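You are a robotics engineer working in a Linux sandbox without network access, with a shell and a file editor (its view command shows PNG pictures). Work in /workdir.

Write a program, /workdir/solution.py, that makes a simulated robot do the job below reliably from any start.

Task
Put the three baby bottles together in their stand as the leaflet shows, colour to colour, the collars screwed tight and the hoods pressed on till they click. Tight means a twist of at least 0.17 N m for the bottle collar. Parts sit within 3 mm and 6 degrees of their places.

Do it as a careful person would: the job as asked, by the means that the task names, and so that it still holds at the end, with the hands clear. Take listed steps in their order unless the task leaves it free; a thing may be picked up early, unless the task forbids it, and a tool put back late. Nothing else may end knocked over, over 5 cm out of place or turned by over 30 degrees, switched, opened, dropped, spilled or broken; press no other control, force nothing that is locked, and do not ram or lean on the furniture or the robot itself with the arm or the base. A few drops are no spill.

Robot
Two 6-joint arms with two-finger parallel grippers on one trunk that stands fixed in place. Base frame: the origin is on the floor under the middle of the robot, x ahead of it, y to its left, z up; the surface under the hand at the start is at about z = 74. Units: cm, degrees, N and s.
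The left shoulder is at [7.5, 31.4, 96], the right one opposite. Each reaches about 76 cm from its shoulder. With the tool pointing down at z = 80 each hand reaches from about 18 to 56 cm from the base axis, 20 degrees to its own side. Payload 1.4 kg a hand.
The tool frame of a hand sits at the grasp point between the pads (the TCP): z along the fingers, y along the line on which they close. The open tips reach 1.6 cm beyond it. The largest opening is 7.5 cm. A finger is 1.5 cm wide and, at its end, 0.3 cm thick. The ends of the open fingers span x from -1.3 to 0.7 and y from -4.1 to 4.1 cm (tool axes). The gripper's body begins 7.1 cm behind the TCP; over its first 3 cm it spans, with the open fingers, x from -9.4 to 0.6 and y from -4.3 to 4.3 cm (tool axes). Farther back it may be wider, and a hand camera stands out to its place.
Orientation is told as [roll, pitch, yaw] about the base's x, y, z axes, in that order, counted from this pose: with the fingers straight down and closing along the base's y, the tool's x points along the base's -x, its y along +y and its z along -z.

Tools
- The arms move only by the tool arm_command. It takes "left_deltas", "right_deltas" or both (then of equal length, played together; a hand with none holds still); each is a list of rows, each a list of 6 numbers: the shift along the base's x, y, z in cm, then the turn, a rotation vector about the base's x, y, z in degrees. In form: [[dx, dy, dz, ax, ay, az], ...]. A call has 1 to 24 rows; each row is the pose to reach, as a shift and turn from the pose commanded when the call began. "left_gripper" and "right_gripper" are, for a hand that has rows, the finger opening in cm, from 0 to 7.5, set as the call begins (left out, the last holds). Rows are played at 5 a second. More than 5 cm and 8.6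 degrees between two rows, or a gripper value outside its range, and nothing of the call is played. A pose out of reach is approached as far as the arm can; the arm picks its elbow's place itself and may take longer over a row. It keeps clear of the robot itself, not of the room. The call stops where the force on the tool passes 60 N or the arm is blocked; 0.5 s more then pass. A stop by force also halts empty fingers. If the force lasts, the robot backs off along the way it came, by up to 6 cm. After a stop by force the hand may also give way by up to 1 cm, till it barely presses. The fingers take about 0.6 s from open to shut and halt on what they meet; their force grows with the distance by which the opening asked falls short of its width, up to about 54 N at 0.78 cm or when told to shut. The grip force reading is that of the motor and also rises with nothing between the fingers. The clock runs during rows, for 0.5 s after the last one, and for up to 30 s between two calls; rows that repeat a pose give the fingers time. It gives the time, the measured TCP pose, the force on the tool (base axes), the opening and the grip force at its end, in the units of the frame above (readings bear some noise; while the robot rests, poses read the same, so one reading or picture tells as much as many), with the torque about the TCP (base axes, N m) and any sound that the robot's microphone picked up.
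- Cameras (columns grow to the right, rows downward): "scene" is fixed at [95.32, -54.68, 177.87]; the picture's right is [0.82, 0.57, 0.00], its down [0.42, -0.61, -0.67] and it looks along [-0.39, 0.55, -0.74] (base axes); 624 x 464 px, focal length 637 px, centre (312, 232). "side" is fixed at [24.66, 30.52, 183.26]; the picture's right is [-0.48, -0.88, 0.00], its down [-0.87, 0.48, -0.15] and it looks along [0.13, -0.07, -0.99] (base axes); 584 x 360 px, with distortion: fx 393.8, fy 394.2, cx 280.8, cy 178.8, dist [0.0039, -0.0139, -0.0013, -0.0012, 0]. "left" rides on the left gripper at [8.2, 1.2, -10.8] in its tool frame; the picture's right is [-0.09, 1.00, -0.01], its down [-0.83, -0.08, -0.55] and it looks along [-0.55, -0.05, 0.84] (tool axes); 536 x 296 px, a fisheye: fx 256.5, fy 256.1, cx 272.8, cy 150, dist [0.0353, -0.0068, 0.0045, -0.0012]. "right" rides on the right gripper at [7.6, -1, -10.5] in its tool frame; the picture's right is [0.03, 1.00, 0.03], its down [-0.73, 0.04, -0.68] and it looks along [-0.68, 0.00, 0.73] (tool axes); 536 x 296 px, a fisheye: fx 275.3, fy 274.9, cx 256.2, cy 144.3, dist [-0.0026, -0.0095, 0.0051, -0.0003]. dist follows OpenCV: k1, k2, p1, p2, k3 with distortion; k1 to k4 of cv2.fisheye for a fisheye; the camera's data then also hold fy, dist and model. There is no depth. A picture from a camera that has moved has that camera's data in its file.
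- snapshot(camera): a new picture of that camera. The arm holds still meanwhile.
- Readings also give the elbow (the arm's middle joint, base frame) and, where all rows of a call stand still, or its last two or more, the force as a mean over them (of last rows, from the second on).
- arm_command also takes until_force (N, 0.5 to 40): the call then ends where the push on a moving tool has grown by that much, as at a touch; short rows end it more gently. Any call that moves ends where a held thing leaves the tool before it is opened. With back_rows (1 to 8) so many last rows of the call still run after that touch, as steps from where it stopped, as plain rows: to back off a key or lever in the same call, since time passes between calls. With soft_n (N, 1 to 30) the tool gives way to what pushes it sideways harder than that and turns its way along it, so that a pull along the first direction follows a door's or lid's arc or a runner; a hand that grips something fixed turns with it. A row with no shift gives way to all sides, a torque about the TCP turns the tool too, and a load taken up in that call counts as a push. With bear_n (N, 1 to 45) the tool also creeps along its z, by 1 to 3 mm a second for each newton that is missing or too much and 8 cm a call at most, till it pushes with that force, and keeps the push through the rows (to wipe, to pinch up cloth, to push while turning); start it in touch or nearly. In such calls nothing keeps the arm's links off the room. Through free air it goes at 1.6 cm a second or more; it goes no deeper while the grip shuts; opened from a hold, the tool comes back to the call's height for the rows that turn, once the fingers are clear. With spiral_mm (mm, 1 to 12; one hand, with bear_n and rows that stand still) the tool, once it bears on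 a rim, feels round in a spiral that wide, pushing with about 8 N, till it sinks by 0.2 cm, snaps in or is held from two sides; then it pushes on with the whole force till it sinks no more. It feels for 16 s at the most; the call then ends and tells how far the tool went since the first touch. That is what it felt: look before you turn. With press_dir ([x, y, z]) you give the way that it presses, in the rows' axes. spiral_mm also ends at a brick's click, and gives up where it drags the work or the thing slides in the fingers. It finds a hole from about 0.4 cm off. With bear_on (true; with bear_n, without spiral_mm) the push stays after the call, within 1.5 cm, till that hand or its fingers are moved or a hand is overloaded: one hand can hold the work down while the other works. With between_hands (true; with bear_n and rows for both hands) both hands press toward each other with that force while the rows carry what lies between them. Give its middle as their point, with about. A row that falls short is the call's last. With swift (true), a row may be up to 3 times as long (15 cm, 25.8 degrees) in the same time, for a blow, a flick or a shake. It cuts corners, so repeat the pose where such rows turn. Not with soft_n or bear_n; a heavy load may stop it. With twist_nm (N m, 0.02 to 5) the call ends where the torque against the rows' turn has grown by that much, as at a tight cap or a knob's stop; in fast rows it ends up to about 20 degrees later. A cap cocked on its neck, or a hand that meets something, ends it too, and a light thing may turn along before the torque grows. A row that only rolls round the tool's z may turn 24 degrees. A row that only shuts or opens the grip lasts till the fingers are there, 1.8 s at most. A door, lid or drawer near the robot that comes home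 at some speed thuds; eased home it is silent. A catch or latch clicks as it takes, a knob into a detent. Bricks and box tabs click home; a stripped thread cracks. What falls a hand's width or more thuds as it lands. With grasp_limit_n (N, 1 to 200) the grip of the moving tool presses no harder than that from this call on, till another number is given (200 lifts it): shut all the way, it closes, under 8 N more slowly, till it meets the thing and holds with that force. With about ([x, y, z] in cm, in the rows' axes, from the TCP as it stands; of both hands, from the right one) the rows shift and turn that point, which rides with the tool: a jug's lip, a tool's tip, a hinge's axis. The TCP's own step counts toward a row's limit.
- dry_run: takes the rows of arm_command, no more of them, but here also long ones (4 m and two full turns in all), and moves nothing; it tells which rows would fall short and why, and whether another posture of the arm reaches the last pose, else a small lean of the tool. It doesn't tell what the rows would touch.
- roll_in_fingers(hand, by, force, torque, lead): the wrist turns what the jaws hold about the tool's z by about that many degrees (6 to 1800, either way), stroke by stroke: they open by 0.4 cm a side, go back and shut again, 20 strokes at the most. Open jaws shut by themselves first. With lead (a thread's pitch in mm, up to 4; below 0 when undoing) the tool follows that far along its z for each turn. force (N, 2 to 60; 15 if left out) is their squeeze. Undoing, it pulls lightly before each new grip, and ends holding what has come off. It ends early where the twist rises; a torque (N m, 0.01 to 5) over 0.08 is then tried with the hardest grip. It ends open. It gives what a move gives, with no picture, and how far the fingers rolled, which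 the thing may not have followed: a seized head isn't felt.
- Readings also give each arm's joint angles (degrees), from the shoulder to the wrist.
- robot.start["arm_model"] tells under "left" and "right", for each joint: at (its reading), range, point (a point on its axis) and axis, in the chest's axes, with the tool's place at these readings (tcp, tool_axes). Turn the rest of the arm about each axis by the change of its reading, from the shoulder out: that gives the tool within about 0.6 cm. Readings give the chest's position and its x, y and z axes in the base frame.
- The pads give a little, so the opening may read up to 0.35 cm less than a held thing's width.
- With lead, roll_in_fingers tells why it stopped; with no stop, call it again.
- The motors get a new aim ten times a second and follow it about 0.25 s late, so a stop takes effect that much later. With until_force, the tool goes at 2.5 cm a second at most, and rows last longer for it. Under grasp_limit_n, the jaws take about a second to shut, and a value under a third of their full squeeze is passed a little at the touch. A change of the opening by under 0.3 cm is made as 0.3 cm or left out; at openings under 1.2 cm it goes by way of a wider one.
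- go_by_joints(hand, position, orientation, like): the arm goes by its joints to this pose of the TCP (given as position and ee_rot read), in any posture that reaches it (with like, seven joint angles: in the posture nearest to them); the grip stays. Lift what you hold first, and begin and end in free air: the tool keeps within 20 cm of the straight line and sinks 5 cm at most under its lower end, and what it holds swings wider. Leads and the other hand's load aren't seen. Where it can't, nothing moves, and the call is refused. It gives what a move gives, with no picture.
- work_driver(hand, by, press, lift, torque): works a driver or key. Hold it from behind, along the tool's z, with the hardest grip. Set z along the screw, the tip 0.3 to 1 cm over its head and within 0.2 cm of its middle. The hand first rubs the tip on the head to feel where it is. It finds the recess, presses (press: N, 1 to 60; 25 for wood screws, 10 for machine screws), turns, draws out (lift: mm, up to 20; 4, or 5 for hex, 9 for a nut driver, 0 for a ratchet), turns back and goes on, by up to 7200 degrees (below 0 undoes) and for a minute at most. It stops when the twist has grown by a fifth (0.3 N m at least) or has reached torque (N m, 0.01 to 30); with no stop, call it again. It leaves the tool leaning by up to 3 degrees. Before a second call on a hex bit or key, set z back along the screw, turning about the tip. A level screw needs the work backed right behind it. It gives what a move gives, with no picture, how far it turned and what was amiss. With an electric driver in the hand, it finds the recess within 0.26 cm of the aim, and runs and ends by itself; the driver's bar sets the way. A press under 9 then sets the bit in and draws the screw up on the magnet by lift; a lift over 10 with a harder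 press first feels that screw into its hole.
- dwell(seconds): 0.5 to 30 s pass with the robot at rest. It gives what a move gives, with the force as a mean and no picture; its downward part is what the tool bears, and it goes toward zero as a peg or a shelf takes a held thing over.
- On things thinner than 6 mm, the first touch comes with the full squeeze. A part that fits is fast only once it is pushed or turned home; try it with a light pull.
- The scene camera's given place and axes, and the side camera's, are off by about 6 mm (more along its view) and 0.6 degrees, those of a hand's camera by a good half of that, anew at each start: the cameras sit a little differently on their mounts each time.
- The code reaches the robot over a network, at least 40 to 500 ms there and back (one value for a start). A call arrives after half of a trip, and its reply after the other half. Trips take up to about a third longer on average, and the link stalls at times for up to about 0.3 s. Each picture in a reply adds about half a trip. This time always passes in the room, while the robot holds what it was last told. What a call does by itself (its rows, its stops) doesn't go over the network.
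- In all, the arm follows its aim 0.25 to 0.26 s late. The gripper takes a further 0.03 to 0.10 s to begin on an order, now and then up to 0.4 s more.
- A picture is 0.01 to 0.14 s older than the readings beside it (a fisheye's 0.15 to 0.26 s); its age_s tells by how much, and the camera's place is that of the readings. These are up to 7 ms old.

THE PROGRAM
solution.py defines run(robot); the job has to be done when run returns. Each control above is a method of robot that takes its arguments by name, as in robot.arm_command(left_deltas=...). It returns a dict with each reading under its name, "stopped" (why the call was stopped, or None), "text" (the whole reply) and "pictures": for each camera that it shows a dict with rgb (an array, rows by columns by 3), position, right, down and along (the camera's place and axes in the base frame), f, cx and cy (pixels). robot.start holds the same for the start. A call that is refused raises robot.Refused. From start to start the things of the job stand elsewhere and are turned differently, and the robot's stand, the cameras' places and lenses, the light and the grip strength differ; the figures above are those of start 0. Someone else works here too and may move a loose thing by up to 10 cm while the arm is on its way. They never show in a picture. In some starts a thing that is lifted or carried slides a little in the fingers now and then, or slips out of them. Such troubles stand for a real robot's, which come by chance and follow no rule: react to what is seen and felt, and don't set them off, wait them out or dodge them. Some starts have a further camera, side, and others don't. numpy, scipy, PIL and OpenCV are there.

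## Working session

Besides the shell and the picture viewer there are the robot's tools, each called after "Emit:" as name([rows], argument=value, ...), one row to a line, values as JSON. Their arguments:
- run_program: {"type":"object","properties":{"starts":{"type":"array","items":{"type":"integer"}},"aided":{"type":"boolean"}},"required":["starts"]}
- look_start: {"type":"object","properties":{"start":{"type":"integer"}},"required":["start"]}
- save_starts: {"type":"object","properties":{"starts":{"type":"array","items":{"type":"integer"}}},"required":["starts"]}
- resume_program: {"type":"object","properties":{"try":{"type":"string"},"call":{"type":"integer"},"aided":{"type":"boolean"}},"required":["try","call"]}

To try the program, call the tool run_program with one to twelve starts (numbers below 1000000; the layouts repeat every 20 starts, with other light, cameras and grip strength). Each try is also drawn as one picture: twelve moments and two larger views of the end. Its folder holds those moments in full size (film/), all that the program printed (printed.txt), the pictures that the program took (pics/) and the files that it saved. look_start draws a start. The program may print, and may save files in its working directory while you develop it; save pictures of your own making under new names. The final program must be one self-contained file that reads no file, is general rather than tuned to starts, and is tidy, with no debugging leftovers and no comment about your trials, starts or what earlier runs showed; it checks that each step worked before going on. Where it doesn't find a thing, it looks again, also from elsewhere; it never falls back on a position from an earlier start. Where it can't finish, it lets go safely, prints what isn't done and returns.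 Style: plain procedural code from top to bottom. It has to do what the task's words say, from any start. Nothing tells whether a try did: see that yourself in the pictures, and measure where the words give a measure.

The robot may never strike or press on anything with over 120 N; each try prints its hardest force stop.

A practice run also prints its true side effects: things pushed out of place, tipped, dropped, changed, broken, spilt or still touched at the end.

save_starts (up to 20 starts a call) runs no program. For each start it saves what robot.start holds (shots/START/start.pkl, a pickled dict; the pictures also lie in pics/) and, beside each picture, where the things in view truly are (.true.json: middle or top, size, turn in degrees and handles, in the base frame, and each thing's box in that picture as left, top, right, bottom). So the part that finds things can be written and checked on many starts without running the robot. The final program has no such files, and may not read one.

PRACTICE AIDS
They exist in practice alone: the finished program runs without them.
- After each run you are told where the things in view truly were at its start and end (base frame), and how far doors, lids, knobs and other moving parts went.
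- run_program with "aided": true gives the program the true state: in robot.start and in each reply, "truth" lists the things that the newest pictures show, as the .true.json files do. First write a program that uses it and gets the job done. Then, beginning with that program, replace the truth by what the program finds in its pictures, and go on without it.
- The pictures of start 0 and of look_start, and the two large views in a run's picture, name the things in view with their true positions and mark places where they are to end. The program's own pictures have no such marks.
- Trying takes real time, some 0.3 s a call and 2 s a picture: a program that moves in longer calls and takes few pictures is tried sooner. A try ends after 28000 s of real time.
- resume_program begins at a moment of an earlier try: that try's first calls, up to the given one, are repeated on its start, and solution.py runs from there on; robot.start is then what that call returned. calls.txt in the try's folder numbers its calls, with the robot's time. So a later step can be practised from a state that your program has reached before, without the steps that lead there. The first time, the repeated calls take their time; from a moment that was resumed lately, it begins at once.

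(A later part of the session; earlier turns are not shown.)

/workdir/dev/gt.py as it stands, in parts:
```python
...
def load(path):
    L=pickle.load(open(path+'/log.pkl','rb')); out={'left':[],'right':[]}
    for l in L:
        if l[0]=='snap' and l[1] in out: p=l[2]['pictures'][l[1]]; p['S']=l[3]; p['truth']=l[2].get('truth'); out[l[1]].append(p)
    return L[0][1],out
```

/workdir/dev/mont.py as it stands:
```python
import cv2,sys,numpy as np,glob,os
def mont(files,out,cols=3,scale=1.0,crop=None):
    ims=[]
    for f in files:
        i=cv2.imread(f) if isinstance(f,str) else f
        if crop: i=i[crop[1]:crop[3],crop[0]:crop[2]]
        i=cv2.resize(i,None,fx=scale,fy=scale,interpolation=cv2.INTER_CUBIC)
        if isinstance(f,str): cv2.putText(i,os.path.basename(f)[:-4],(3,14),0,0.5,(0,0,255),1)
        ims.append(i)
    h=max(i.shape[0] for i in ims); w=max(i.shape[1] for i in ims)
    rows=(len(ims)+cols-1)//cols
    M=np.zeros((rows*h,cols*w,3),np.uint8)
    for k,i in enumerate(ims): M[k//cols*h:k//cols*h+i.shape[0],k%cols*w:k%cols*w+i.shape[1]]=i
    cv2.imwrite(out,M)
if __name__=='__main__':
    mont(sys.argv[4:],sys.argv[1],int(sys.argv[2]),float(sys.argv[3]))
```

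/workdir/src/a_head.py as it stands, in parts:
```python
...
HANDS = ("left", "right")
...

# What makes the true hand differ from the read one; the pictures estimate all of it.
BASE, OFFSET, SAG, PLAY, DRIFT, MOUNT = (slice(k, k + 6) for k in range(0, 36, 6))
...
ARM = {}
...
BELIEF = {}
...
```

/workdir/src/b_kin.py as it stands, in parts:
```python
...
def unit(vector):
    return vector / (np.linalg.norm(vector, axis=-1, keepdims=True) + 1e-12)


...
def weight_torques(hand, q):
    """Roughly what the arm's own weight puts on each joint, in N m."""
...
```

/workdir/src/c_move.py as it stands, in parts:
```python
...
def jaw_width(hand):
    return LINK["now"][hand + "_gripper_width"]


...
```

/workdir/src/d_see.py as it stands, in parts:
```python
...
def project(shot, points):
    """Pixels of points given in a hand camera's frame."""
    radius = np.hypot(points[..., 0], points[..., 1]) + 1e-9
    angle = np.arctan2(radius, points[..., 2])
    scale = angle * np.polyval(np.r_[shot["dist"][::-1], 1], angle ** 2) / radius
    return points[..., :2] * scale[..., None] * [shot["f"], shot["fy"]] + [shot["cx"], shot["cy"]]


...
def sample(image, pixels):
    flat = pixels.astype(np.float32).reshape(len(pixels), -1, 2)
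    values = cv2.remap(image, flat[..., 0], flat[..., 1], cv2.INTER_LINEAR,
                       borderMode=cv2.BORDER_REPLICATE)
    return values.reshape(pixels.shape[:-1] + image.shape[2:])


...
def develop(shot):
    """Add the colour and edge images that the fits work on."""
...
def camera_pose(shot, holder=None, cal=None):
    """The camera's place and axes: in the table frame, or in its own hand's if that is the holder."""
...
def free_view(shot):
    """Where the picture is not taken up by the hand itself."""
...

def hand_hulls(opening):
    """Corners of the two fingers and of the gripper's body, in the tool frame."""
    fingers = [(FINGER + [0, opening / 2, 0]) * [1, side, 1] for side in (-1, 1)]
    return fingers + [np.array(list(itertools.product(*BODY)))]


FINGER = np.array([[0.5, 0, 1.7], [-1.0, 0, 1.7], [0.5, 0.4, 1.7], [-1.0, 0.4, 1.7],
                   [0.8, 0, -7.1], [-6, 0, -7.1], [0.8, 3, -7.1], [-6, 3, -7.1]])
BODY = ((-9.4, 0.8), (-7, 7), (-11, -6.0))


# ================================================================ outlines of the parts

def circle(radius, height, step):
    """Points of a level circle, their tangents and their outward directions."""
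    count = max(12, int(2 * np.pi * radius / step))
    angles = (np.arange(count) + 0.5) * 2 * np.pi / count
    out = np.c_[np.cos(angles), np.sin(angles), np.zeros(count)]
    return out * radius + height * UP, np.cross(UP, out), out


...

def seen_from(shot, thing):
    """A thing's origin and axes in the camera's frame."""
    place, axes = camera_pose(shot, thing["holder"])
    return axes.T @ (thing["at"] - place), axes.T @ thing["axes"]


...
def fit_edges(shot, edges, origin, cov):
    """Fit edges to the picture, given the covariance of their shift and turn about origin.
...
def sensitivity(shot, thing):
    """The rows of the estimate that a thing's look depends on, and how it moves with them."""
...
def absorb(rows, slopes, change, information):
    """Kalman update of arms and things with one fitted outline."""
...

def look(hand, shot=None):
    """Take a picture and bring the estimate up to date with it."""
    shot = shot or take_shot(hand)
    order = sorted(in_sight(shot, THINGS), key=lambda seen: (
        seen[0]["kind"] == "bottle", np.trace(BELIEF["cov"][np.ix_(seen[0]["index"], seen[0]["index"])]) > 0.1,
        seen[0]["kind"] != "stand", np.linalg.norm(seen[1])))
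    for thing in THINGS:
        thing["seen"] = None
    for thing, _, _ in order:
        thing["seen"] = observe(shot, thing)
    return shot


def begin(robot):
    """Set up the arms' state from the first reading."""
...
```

View /workdir/tmp/m.jpg

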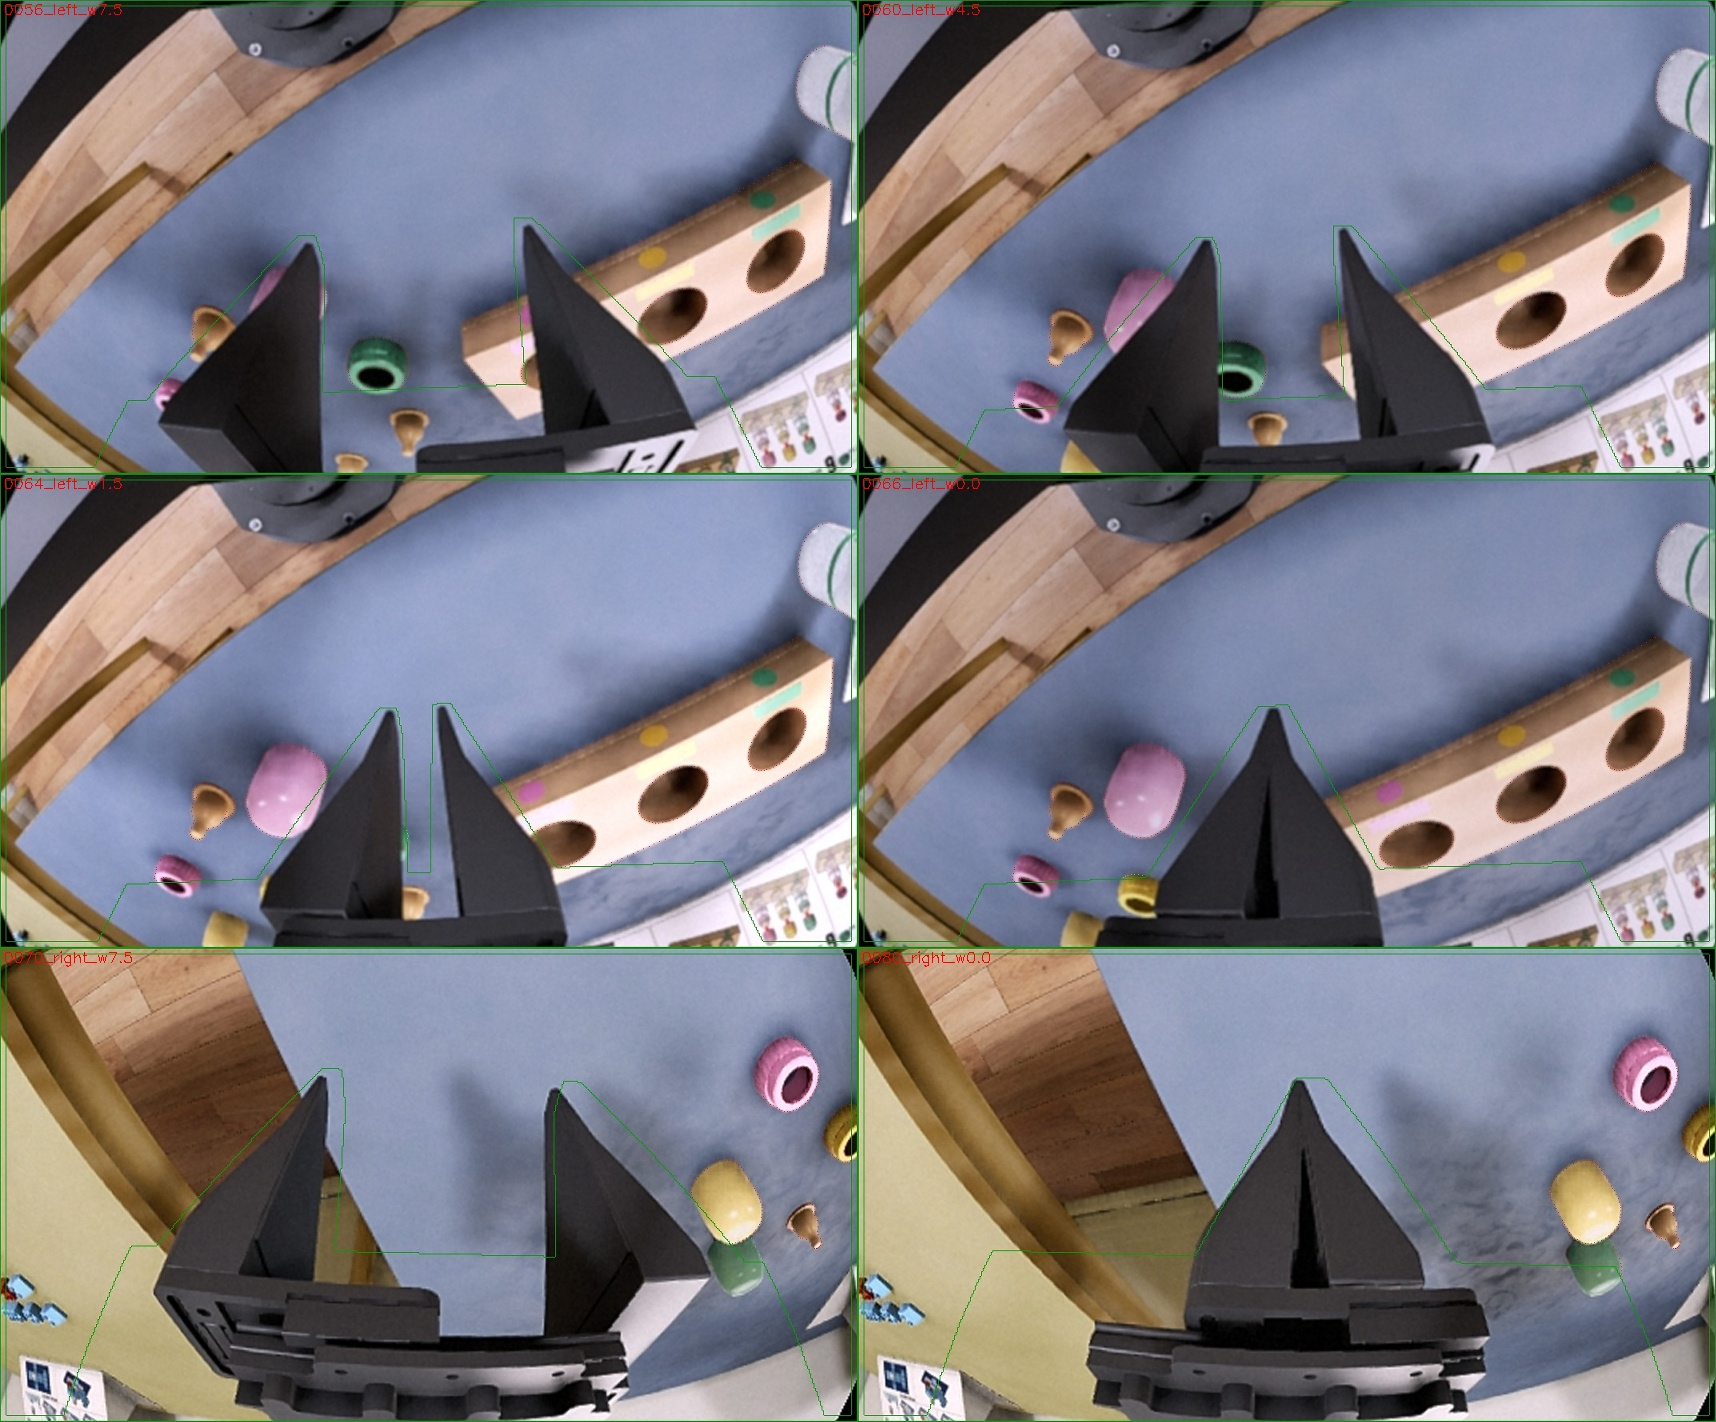

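View /workdir/tmp/m2.jpg

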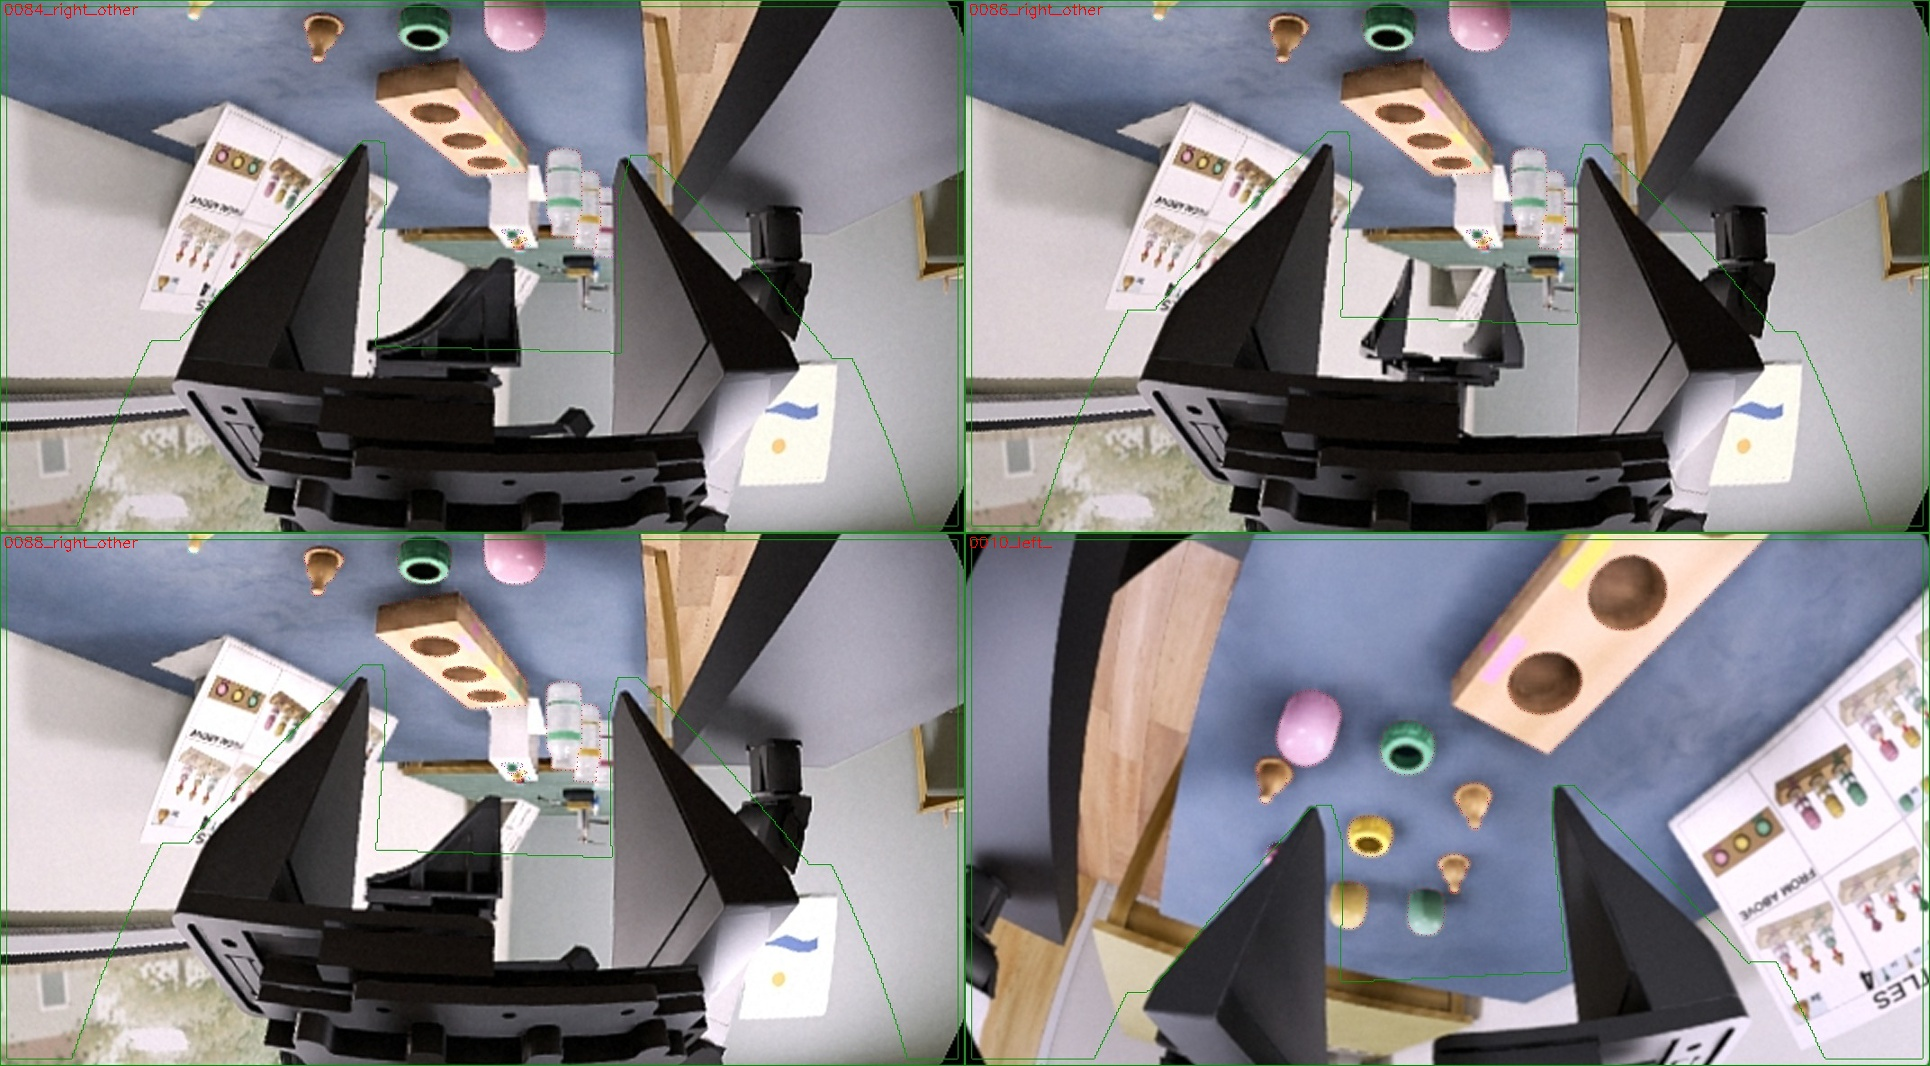

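```bash
cd /workdir && cat > dev/core.py <<'EOF'
import glob,pickle,sys,os
exec(''.join(open(f).read() for f in sorted(glob.glob('/workdir/src/[a-y]_*.py'))))
np.set_printoptions(precision=2,suppress=True,linewidth=200)
class Fake:
    def __init__(s,st): s.start=st
EOF
cat > dev/fing.py <<'EOF'
exec(open('/workdir/dev/core.py').read())
tape=pickle.load(open('runs/007_start0/tape.pkl','rb'))
begin(Fake(tape[0][2]))
res={}
for h,ids in (('left',range(56,67,2)),('right',range(70,81,2))):
    place,axes=ARM[h]['mount']; print(h,place)
    S=[(tape[i][2]['pictures'][h],tape[i-1][2][h+'_gripper_width']) for i in ids]
    print([w for _,w in S])
    # rectified: plane x=0.6 in tool frame ; rows = z, cols = y
    zs=np.arange(-7,3.5,0.02); ys=np.arange(-8,8,0.02)
    P=np.stack(np.broadcast_arrays(0.6,ys[None],zs[:,None]),-1)
    ims=[]
    for s,w in S:
        u=project(s,(P-place)@axes); im=sample(s['rgb'].astype(np.float32),u); ims.append(im)
    M=np.vstack([np.hstack(ims[0:2]),np.hstack(ims[2:4]),np.hstack(ims[4:6])])
    cv2.imwrite('tmp/rect_%s.jpg'%h,(255*(M[...,::-1]/255)**0.6).astype(np.uint8))
    for z in np.arange(-5.5,3,0.25):
        r=int(round((z+7)/0.02)); out=[]
        for side in (1,-1):
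            obs={'in':[],'out':[]}
            for (s,w),im in zip(S,ims):
                g=im[r].max(1); dark=g<88
                c=int(round((side*(w/2+0.1+0.15*max(0,1-z))+8)/0.02))
                cand=np.where(dark)[0]
                if not len(cand): continue
                k=cand[np.argmin(abs(cand-c))]
                if abs(k-c)>40: continue
                a=b=k
                while a>0 and dark[a]: a-=1
                while b<len(g)-1 and dark[b]: b+=1
                def sub(k,d):
                    if k<12 or k>len(g)-13: return np.nan
                    lo=g[k-d*8]; hi=g[k+d*8]; t=(lo+hi)/2
                    if hi-lo<40: return np.nan
                    j=k-d*8
                    while g[j+d]<t: j+=d
                    return ys[j]+d*0.02*(t-g[j])/(g[j+d]-g[j])
                ya,yb=sub(a,-1),sub(b,1)
                obs['out'].append((w,yb if side>0 else ya))
                if w>2.9: obs['in'].append((w,ya if side>0 else yb))
            for key in ('out','in'):
                o=np.array([x for x in obs[key] if np.isfinite(x[1])])
                if len(o)<3: out.append('   --                  '); continue
                k,c=np.polyfit(side*o[:,0]/2,o[:,1],1); e=np.std(o[:,1]-k*side*o[:,0]/2-c)
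                p=place+(np.array([0.6,c,z])-place)/k
                out.append('%5.2f %5.2f %5.2f e%.2f'%(p[0],p[1]*side,p[2],e))
        print('%5.2f'%z,' | '.join(out))
EOF
python3 dev/fing.py
```

```text
left [  8.29   1.3  -10.78]
[7.51, 5.99, 4.5, 3.01, 1.49, 0.0]
-5.50  0.75  2.28 -5.60 e0.03 | -3.67  0.08 -2.56 e0.01 |  1.00  2.33 -5.78 e0.04 | -3.67  0.22 -2.56 e0.00
-5.25  0.83  2.20 -5.41 e0.04 | -3.41  0.04 -2.37 e0.00 |  0.96  2.26 -5.51 e0.03 | -3.41  0.18 -2.36 e0.02
-5.00  0.68  2.28 -5.06 e0.23 | -3.23  0.04 -2.11 e0.01 |  1.06  2.11 -5.34 e0.03 | -0.32 -1.17 -4.31 e0.27
-4.75  0.66  2.22 -4.80 e0.29 | -3.24  0.05 -1.73 e0.01 |  0.92  2.10 -5.00 e0.03 | -0.40 -1.08 -3.97 e0.26
-4.50  0.63  2.13 -4.53 e0.31 | -3.71  0.08 -0.98 e0.03 |  0.93  2.00 -4.77 e0.03 | -2.89  0.18 -1.65 e0.01
-4.25  0.80  1.84 -4.42 e0.03 | -2.69  0.01 -1.45 e0.01 |  0.95  1.88 -4.55 e0.03 | -0.13 -0.98 -3.63 e0.07
-4.00  0.86  1.72 -4.23 e0.03 | -2.52 -0.00 -1.24 e0.01 |  0.95  1.79 -4.31 e0.04 |    --                  
-3.75  0.85  1.63 -3.98 e0.03 | -2.38 -0.02 -1.02 e0.01 |  0.82  1.78 -3.95 e0.03 |  0.80 -1.41 -3.94 e0.31
-3.50  0.83  1.54 -3.72 e0.03 | -2.30 -0.01 -0.75 e0.00 |  0.63  1.83 -3.53 e0.03 | -2.01  0.05 -1.02 e0.01
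-3.25  0.82  1.44 -3.47 e0.03 | -1.98 -0.06 -0.72 e0.01 |  0.59  1.76 -3.24 e0.04 | -1.95  0.08 -0.75 e0.00
-3.00  0.69  1.40 -3.09 e0.01 | -1.74 -0.09 -0.63 e0.01 |  0.74  1.54 -3.14 e0.02 | -1.80  0.08 -0.57 e0.00
-2.75  0.98  1.20 -3.15 e0.03 | -1.63 -0.08 -0.42 e0.00 |  0.95  1.32 -3.11 e0.03 | -1.65  0.06 -0.40 e0.01
-2.50  0.89  1.15 -2.81 e0.07 | -1.59 -0.08 -0.14 e0.00 |  0.96  1.19 -2.88 e0.03 | -1.30 -0.01 -0.46 e0.00
-2.25  0.93  1.02 -2.62 e0.05 | -1.57 -0.07  0.16 e0.00 |  0.94  1.09 -2.63 e0.04 | -1.28  0.04 -0.17 e0.00
-2.00  0.92  0.92 -2.36 e0.03 | -1.36 -0.07  0.24 e0.00 |  0.95  0.99 -2.40 e0.04 | -1.22  0.06  0.08 e0.01
-1.75  0.90  0.82 -2.11 e0.04 | -1.26 -0.06  0.44 e0.01 |  0.95  0.91 -2.16 e0.05 | -1.19  0.10  0.35 e0.01
-1.50  0.99  0.71 -1.97 e0.03 | -1.16 -0.05  0.63 e0.00 |  0.99  0.78 -1.97 e0.03 | -1.05  0.10  0.49 e0.01
-1.25  0.93  0.64 -1.65 e0.03 | -1.01 -0.05  0.74 e0.01 |  0.97  0.70 -1.71 e0.03 | -0.93  0.11  0.65 e0.00
-1.00  0.94  0.59 -1.43 e0.03 | -0.82 -0.06  0.80 e0.00 |  0.98  0.65 -1.48 e0.04 | -0.82  0.11  0.80 e0.01
-0.75  0.88  0.55 -1.12 e0.03 | -0.70 -0.06  0.94 e0.01 |  0.96  0.62 -1.22 e0.03 | -0.68  0.10  0.92 e0.01
-0.50  0.87  0.51 -0.86 e0.03 | -0.61 -0.05  1.11 e0.01 |  0.96  0.58 -0.98 e0.03 | -0.54  0.10  1.03 e0.01
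-0.25  0.87  0.46 -0.62 e0.03 | -0.48 -0.05  1.23 e0.00 |  1.05  0.50 -0.86 e0.03 | -0.38  0.08  1.09 e0.01
 0.00  0.88  0.42 -0.39 e0.03 | -0.29 -0.06  1.25 e0.00 |  1.00  0.48 -0.55 e0.03 | -0.29  0.09  1.24 e0.01
 0.25  0.90  0.38 -0.18 e0.03 | -0.09 -0.06  1.25 e0.01 |  0.94  0.46 -0.24 e0.03 | -0.12  0.10  1.28 e0.00
 0.50  0.89  0.34  0.07 e0.03 |  0.12 -0.06  1.21 e0.01 |  0.94  0.42  0.00 e0.03 |  0.07  0.10  1.27 e0.00
 0.75  0.87  0.29  0.34 e0.03 |  0.27 -0.06  1.24 e0.01 |  0.94  0.37  0.24 e0.03 |  0.26  0.10  1.25 e0.00
 1.00  0.88  0.25  0.57 e0.03 |  0.43 -0.06  1.26 e0.01 |  0.96  0.33  0.45 e0.03 |  0.41  0.12  1.29 e0.00
 1.25  0.90  0.21  0.78 e0.03 |  0.59 -0.05  1.27 e0.01 |  0.93  0.30  0.73 e0.03 |  0.65  0.07  1.17 e0.01
 1.50    --                   |    --                   |    --                   |    --                  
 1.75    --                   |    --                   |    --                   |    --                  
 2.00    --                   |    --                   |    --                   |    --                  
 2.25    --                   |    --                   |    --                   |    --                  
 2.50    --                   |    --                   |    --                   |    --                  
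 2.75    --                   |    --                   |    --                   |    --                  
right [  7.66  -1.   -10.5 ]
[7.51, 5.99, 4.5, 3.01, 1.49, 0.0]
-5.50  0.62  2.32 -5.51 e0.04 | -4.32  0.04 -2.01 e0.00 |  0.62  2.44 -5.51 e0.03 | -4.25  0.30 -2.06 e0.00
-5.25  0.67  2.28 -5.31 e0.03 | -4.02  0.01 -1.81 e0.00 |  0.46  2.49 -5.15 e0.04 | -3.37  0.12 -2.30 e0.01
-5.00  0.68  2.28 -5.06 e0.04 | -3.84  0.00 -1.54 e0.00 |  1.23  2.30 -5.49 e0.27 | -3.83  0.27 -1.54 e0.00
-4.75  0.63  2.24 -4.77 e0.03 | -3.64 -0.00 -1.29 e0.00 |  0.63  2.40 -4.77 e0.03 | -3.61  0.24 -1.31 e0.00
-4.50  0.65  2.12 -4.54 e0.03 | -3.41 -0.02 -1.09 e0.00 |  0.72  2.31 -4.61 e0.03 | -3.01  0.10 -1.43 e0.08
-4.25  0.61  2.04 -4.26 e0.04 | -3.29 -0.01 -0.80 e0.01 |  0.66  2.24 -4.30 e0.04 | -3.23  0.20 -0.85 e0.02
-4.00  0.64  1.91 -4.04 e0.03 | -3.13 -0.01 -0.56 e0.00 |  1.17  2.08 -4.52 e0.26 | -3.04  0.21 -0.65 e0.00
-3.75  0.64  1.82 -3.78 e0.04 | -2.96 -0.02 -0.34 e0.00 |  1.69  1.84 -4.79 e0.33 | -3.67  0.20  0.34 e0.15
-3.50  0.64  1.71 -3.54 e0.03 | -2.77 -0.04 -0.16 e0.00 |    --                   | -5.82  0.47  2.87 e0.05
-3.25  0.64  1.60 -3.29 e0.03 | -2.54 -0.07 -0.02 e0.01 |    --                   | -2.63  0.16  0.07 e0.04
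-3.00  0.65  1.49 -3.05 e0.03 | -2.36 -0.09  0.15 e0.00 |    --                   | -2.54  0.19  0.34 e0.01
-2.75  0.65  1.40 -2.80 e0.04 | -2.16 -0.10  0.28 e0.00 |  0.71  1.61 -2.87 e0.04 | -5.46  0.53  3.90 e0.12
-2.50  0.65  1.29 -2.55 e0.03 | -1.97 -0.14  0.42 e0.00 |  0.70  1.52 -2.62 e0.04 | -4.23  0.40  2.98 e0.10
-2.25  0.64  1.19 -2.30 e0.03 | -1.84 -0.13  0.61 e0.01 |  2.63  1.36 -4.63 e1.30 | -3.28  0.30  2.29 e0.07
-2.00  0.65  1.08 -2.06 e0.04 | -1.70 -0.14  0.78 e0.00 |  0.92  1.28 -2.39 e0.04 | -2.56  0.23  1.81 e0.04
-1.75  0.64  0.99 -1.80 e0.03 | -1.61 -0.11  0.99 e0.00 |  1.01  1.18 -2.26 e0.03 | -1.87  0.16  1.31 e0.01
-1.50  0.65  0.88 -1.57 e0.04 | -1.49 -0.10  1.17 e0.00 |  1.05  1.07 -2.07 e0.03 | -1.37  0.11  1.02 e0.00
-1.25  0.66  0.76 -1.33 e0.04 | -1.36 -0.10  1.32 e0.00 |  0.75  0.99 -1.44 e0.04 | -1.27  0.12  1.20 e0.01
-1.00  0.63  0.68 -1.04 e0.03 | -1.20 -0.11  1.42 e0.01 |  0.81  0.90 -1.28 e0.03 | -1.19  0.13  1.42 e0.01
-0.75  0.63  0.59 -0.79 e0.03 | -1.08 -0.11  1.57 e0.01 |  0.83  0.81 -1.07 e0.03 | -1.05  0.12  1.53 e0.01
-0.50  0.63  0.53 -0.54 e0.03 | -0.96 -0.11  1.70 e0.00 |  0.83  0.75 -0.82 e0.04 | -0.98  0.13  1.74 e0.00
-0.25  0.64  0.48 -0.31 e0.03 | -0.83 -0.11  1.83 e0.00 |  0.66  0.72 -0.34 e0.03 | -0.85  0.13  1.86 e0.00
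 0.00  0.62  0.45 -0.03 e0.03 | -0.72 -0.11  1.97 e0.00 |  0.66  0.68 -0.09 e0.03 | -0.72  0.13  1.96 e0.01
 0.25  0.63  0.40  0.20 e0.03 | -0.60 -0.11  2.08 e0.00 |  0.74  0.63  0.03 e0.03 | -0.60  0.13  2.08 e0.00
 0.50  0.62  0.36  0.46 e0.04 | -0.35 -0.14  1.98 e0.00 |  0.74  0.59  0.29 e0.03 | -0.47  0.14  2.16 e0.00
 0.75  0.64  0.30  0.69 e0.03 | -0.27 -0.09  2.14 e0.01 |  0.72  0.55  0.56 e0.03 | -0.30  0.13  2.19 e0.00
 1.00  0.62  0.27  0.96 e0.03 | -0.03 -0.13  2.03 e0.00 |  0.68  0.51  0.86 e0.03 | -0.15  0.14  2.23 e0.00
 1.25  0.65  0.22  1.17 e0.03 |  0.03 -0.08  2.19 e0.01 |  0.68  0.47  1.12 e0.04 |  0.08  0.13  2.12 e0.00
 1.50  0.64  0.17  1.43 e0.03 |  0.22 -0.09  2.15 e0.00 |  0.66  0.42  1.39 e0.03 |  0.27  0.13  2.05 e0.01
 1.75  0.65  0.12  1.67 e0.03 |  0.43 -0.10  2.04 e0.00 |  0.66  0.38  1.65 e0.03 |  0.42  0.13  2.07 e0.01
 2.00    --                   |    --                   |    --                   |    --                  
 2.25    --                   |    --                   |    --                   |    --                  
 2.50    --                   |    --                   |    --                   |    --                  
 2.75    --                   |    --                   |    --                   |    --                  
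```

View /workdir/tmp/rect_right.jpg

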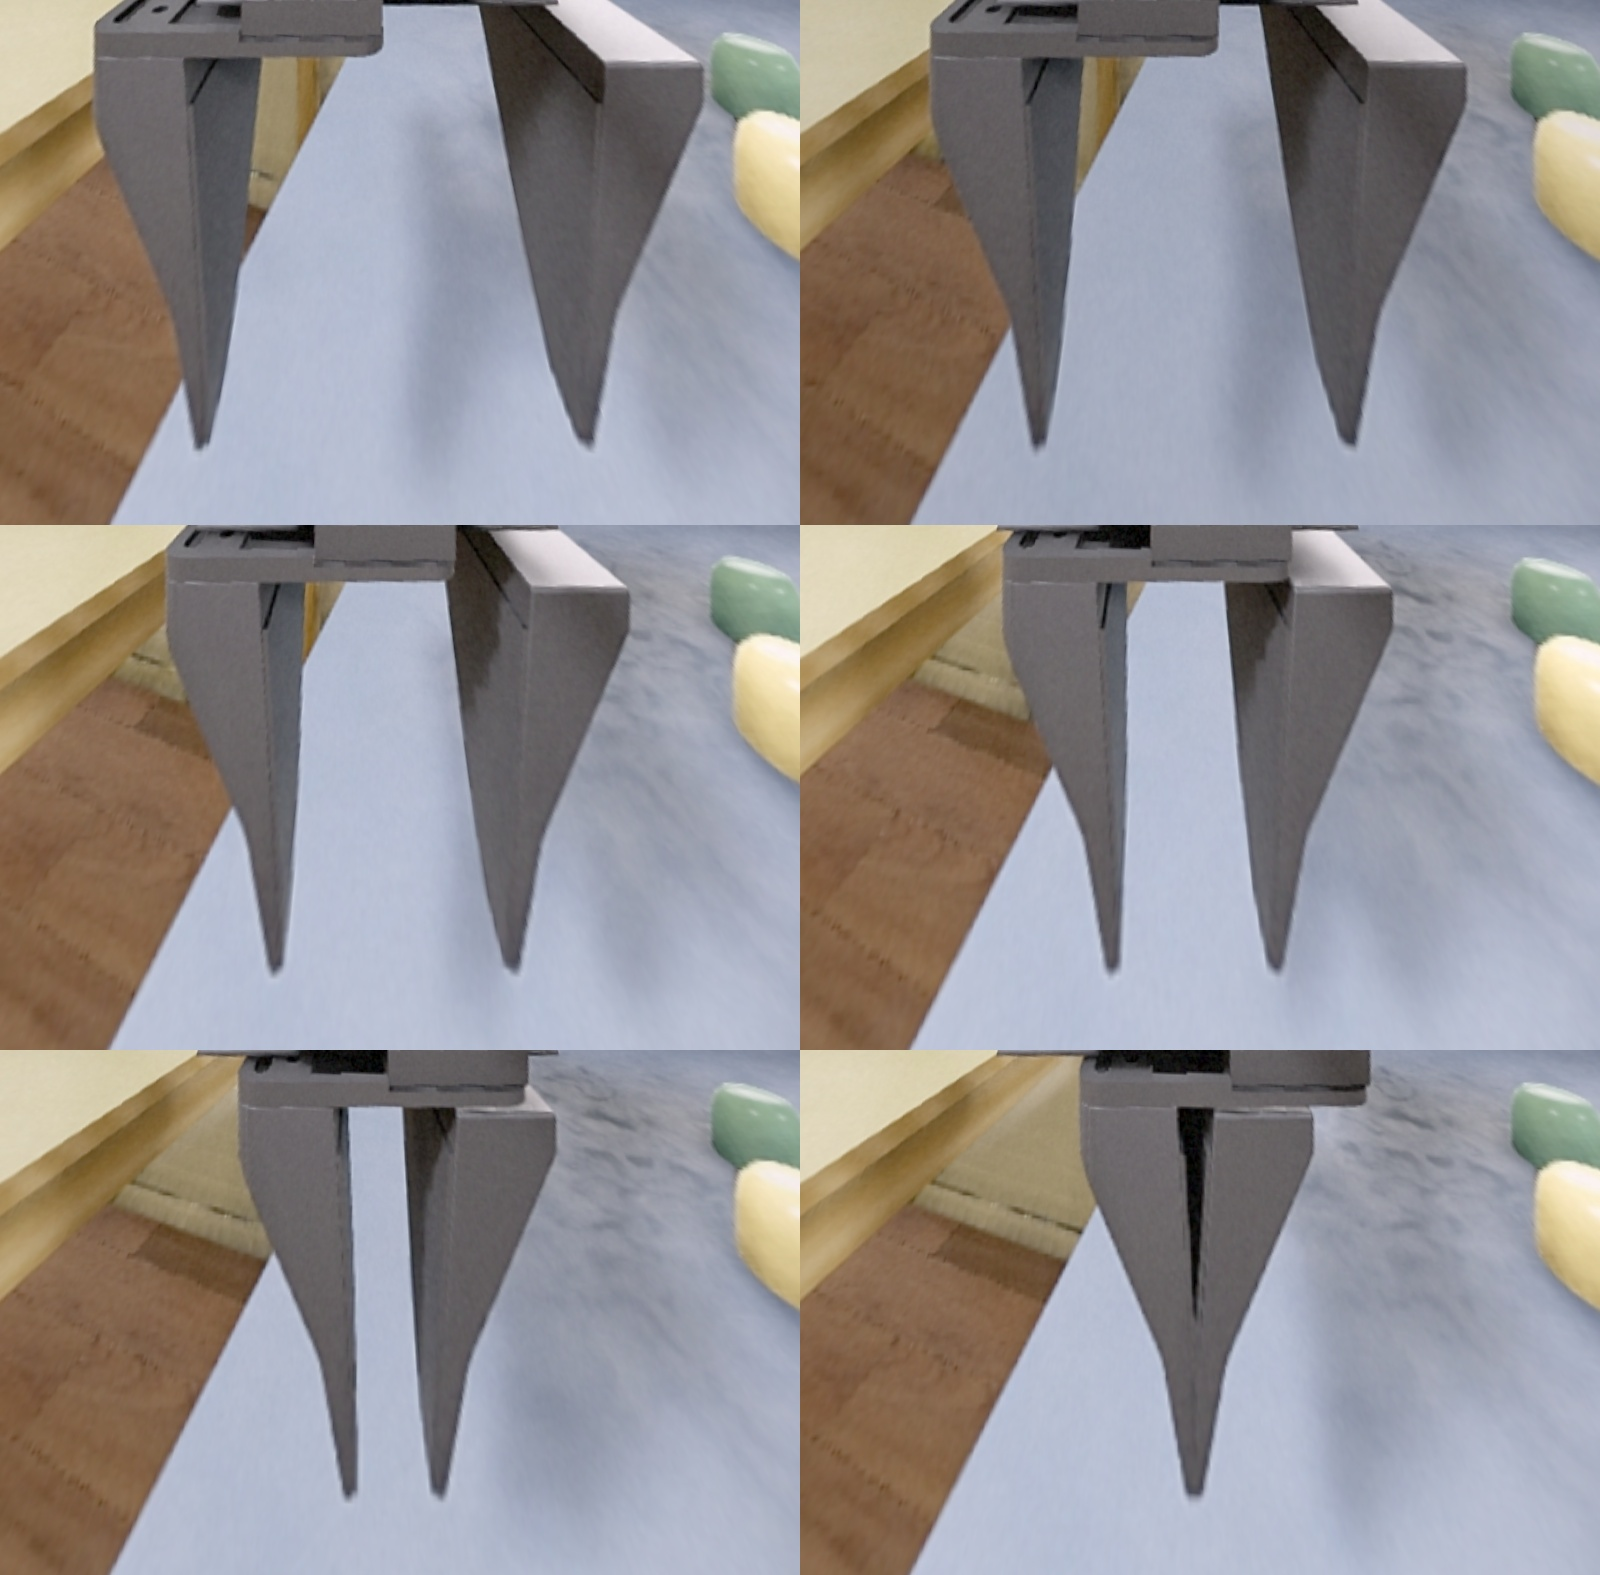

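```bash
cd /workdir && python3 - <<'EOF'
import re
s=open('src/d_see.py').read()
a=s.index('def hand_hulls'); b=s.index('# ================================================================ outlines of the parts')
s=s[:a]+'''def hand_hulls(opening):
    """Corners of the fingers' sections and of the gripper's body, in the tool frame."""
    hulls = []
    for side, pair in itertools.product((-1, 1), zip(FINGER, FINGER[1:])):
        hulls.append(np.array([[x, side * (opening / 2 + y), z] for z, far, thick in pair
                               for x in (FINGER_BACK, far) for y in (0, thick)]))
    wide = max(opening / 2 + FINGER[-1, 2], 4.3)
    return hulls + [np.array(list(itertools.product((-9.4, FINGER_BACK), (-wide, wide), (-11, -6.1))))]


'''+s[b:]
s=s.replace('''def seen_from(shot, thing):''','''def finger_outline(opening):
    """The outer edge, the tip and the inner edge of both open fingers, in the tool frame."""
    pieces = []
    for side in (-1, 1):
        outer = [[FINGER_BACK, side * (opening / 2 + thick), z] for z, _, thick in FINGER[:5]]
        inner = [[far, side * opening / 2, z] for z, far, _ in FINGER[:4]]
        tip = [FINGER_BACK, side * opening / 2, FINGER[0, 0]]
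        for line, out in ((outer, side), ([tip] + inner, -side)):
            for start, end in zip(np.array(line), np.array(line[1:])):
                count = max(1, int(np.linalg.norm(end - start) / 0.15))
                share = (np.arange(count)[:, None] + 0.5) / count
                pieces.append((start + share * (end - start), np.tile(unit(end - start), (count, 1)),
                               np.tile([0.0, out, 0.0], (count, 1))))
    return [np.concatenate(column) for column in zip(*pieces)]


def seen_from(shot, thing):''')
s=s.replace('''def look(hand, shot=None):''','''def observe_fingers(shot):
    """Learn how the camera sits on the hand from where the open fingers show."""
    fingers = {"at": np.zeros(3), "axes": np.eye(3), "holder": shot["hand"]}
    for _ in range(2):
        origin, axes = seen_from(shot, fingers)
        points, tangents, out = (column @ axes.T for column in finger_outline(shot["opening"]))
        rows, slopes = sensitivity(shot, fingers)
        cov = slopes @ BELIEF["cov"][np.ix_(rows, rows)] @ slopes.T
        change, information, match = fit_edges(shot, (points + origin, tangents, out), origin, cov)
        if match < 0.5:
            return match
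        absorb(rows, slopes, change, information / 2)
    shot["free"] = free_view(shot)
    return match


def look(hand, shot=None):''')
open('src/d_see.py','w').write(s)
s=open('src/a_head.py').read()
s=s.replace('''# What makes the true hand''','''# Sections of a finger: tool z, how far it reaches along tool x, and its thickness.
FINGER = np.array([[1.6, -0.6, 0.17], [0.7, -1.5, 0.33], [-1.45, -3.35, 0.7], [-2.55, -4.3, 1.17],
                   [-5.3, -8.2, 2.35], [-6.1, -9.4, 2.35]])
FINGER_BACK = 0.65

# What makes the true hand''')
open('src/a_head.py','w').write(s)
EOF
cat > dev/fing2.py <<'EOF'
exec(open('/workdir/dev/core.py').read())
from mont import mont
ims=[];M=[]
for st in [s for s in range(20) if s!=8]:
    S=pickle.load(open('shots/%d/start.pkl'%st,'rb')); begin(Fake(S))
    for h in HANDS:
        shot=dict(S['pictures'][h]); q=ARM[h]['q']
        shot.update(hand=h,q=q,torques=weight_torques(h,q),play=np.zeros(6),opening=S[h+'_gripper_width']); develop(shot)
        m=observe_fingers(shot); c=ARM[h]['cal'][MOUNT]; M.append(c)
        rows=ARM[h]['index'][MOUNT]
        print(st,h,'%.2f'%m,c[:3],np.degrees(c[3:]),np.sqrt(np.diag(BELIEF['cov'])[rows][:3]),ARM[h]['mount'][0])
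        place,axes=camera_pose(shot,h); u=project(shot,(finger_outline(shot['opening'])[0]-place)@axes)
        im=cv2.resize((255*(shot['rgb'][...,::-1]/255)**.6).astype(np.uint8),None,fx=2,fy=2,interpolation=cv2.INTER_CUBIC)
        for p in u: cv2.circle(im,tuple(np.round((p+.5)*2-.5).astype(int)),0,(0,0,255),-1)
        c0=(u.mean(0)*2).astype(int); ims.append(im[max(0,c0[1]-130):c0[1]+150,max(0,c0[0]-300):c0[0]+300])
print(np.mean(M,0),np.std(M,0),np.degrees(np.std(M,0)[3:]))
mont(ims[:15],'tmp/m.jpg',3)
EOF
cd /workdir && PYTHONPATH=dev python3 dev/fing2.py
```

```text
Traceback (most recent call last):
  File "/workdir/dev/fing2.py", line 1, in <module>
    exec(open('/workdir/dev/core.py').read())
    ~~~~^^^^^^^^^^^^^^^^^^^^^^^^^^^^^^^^^^^^^
  File "<string>", line 2, in <module>
  File "<string>", line 9, in <module>
ModuleNotFoundError: No module named 'cv2'
```

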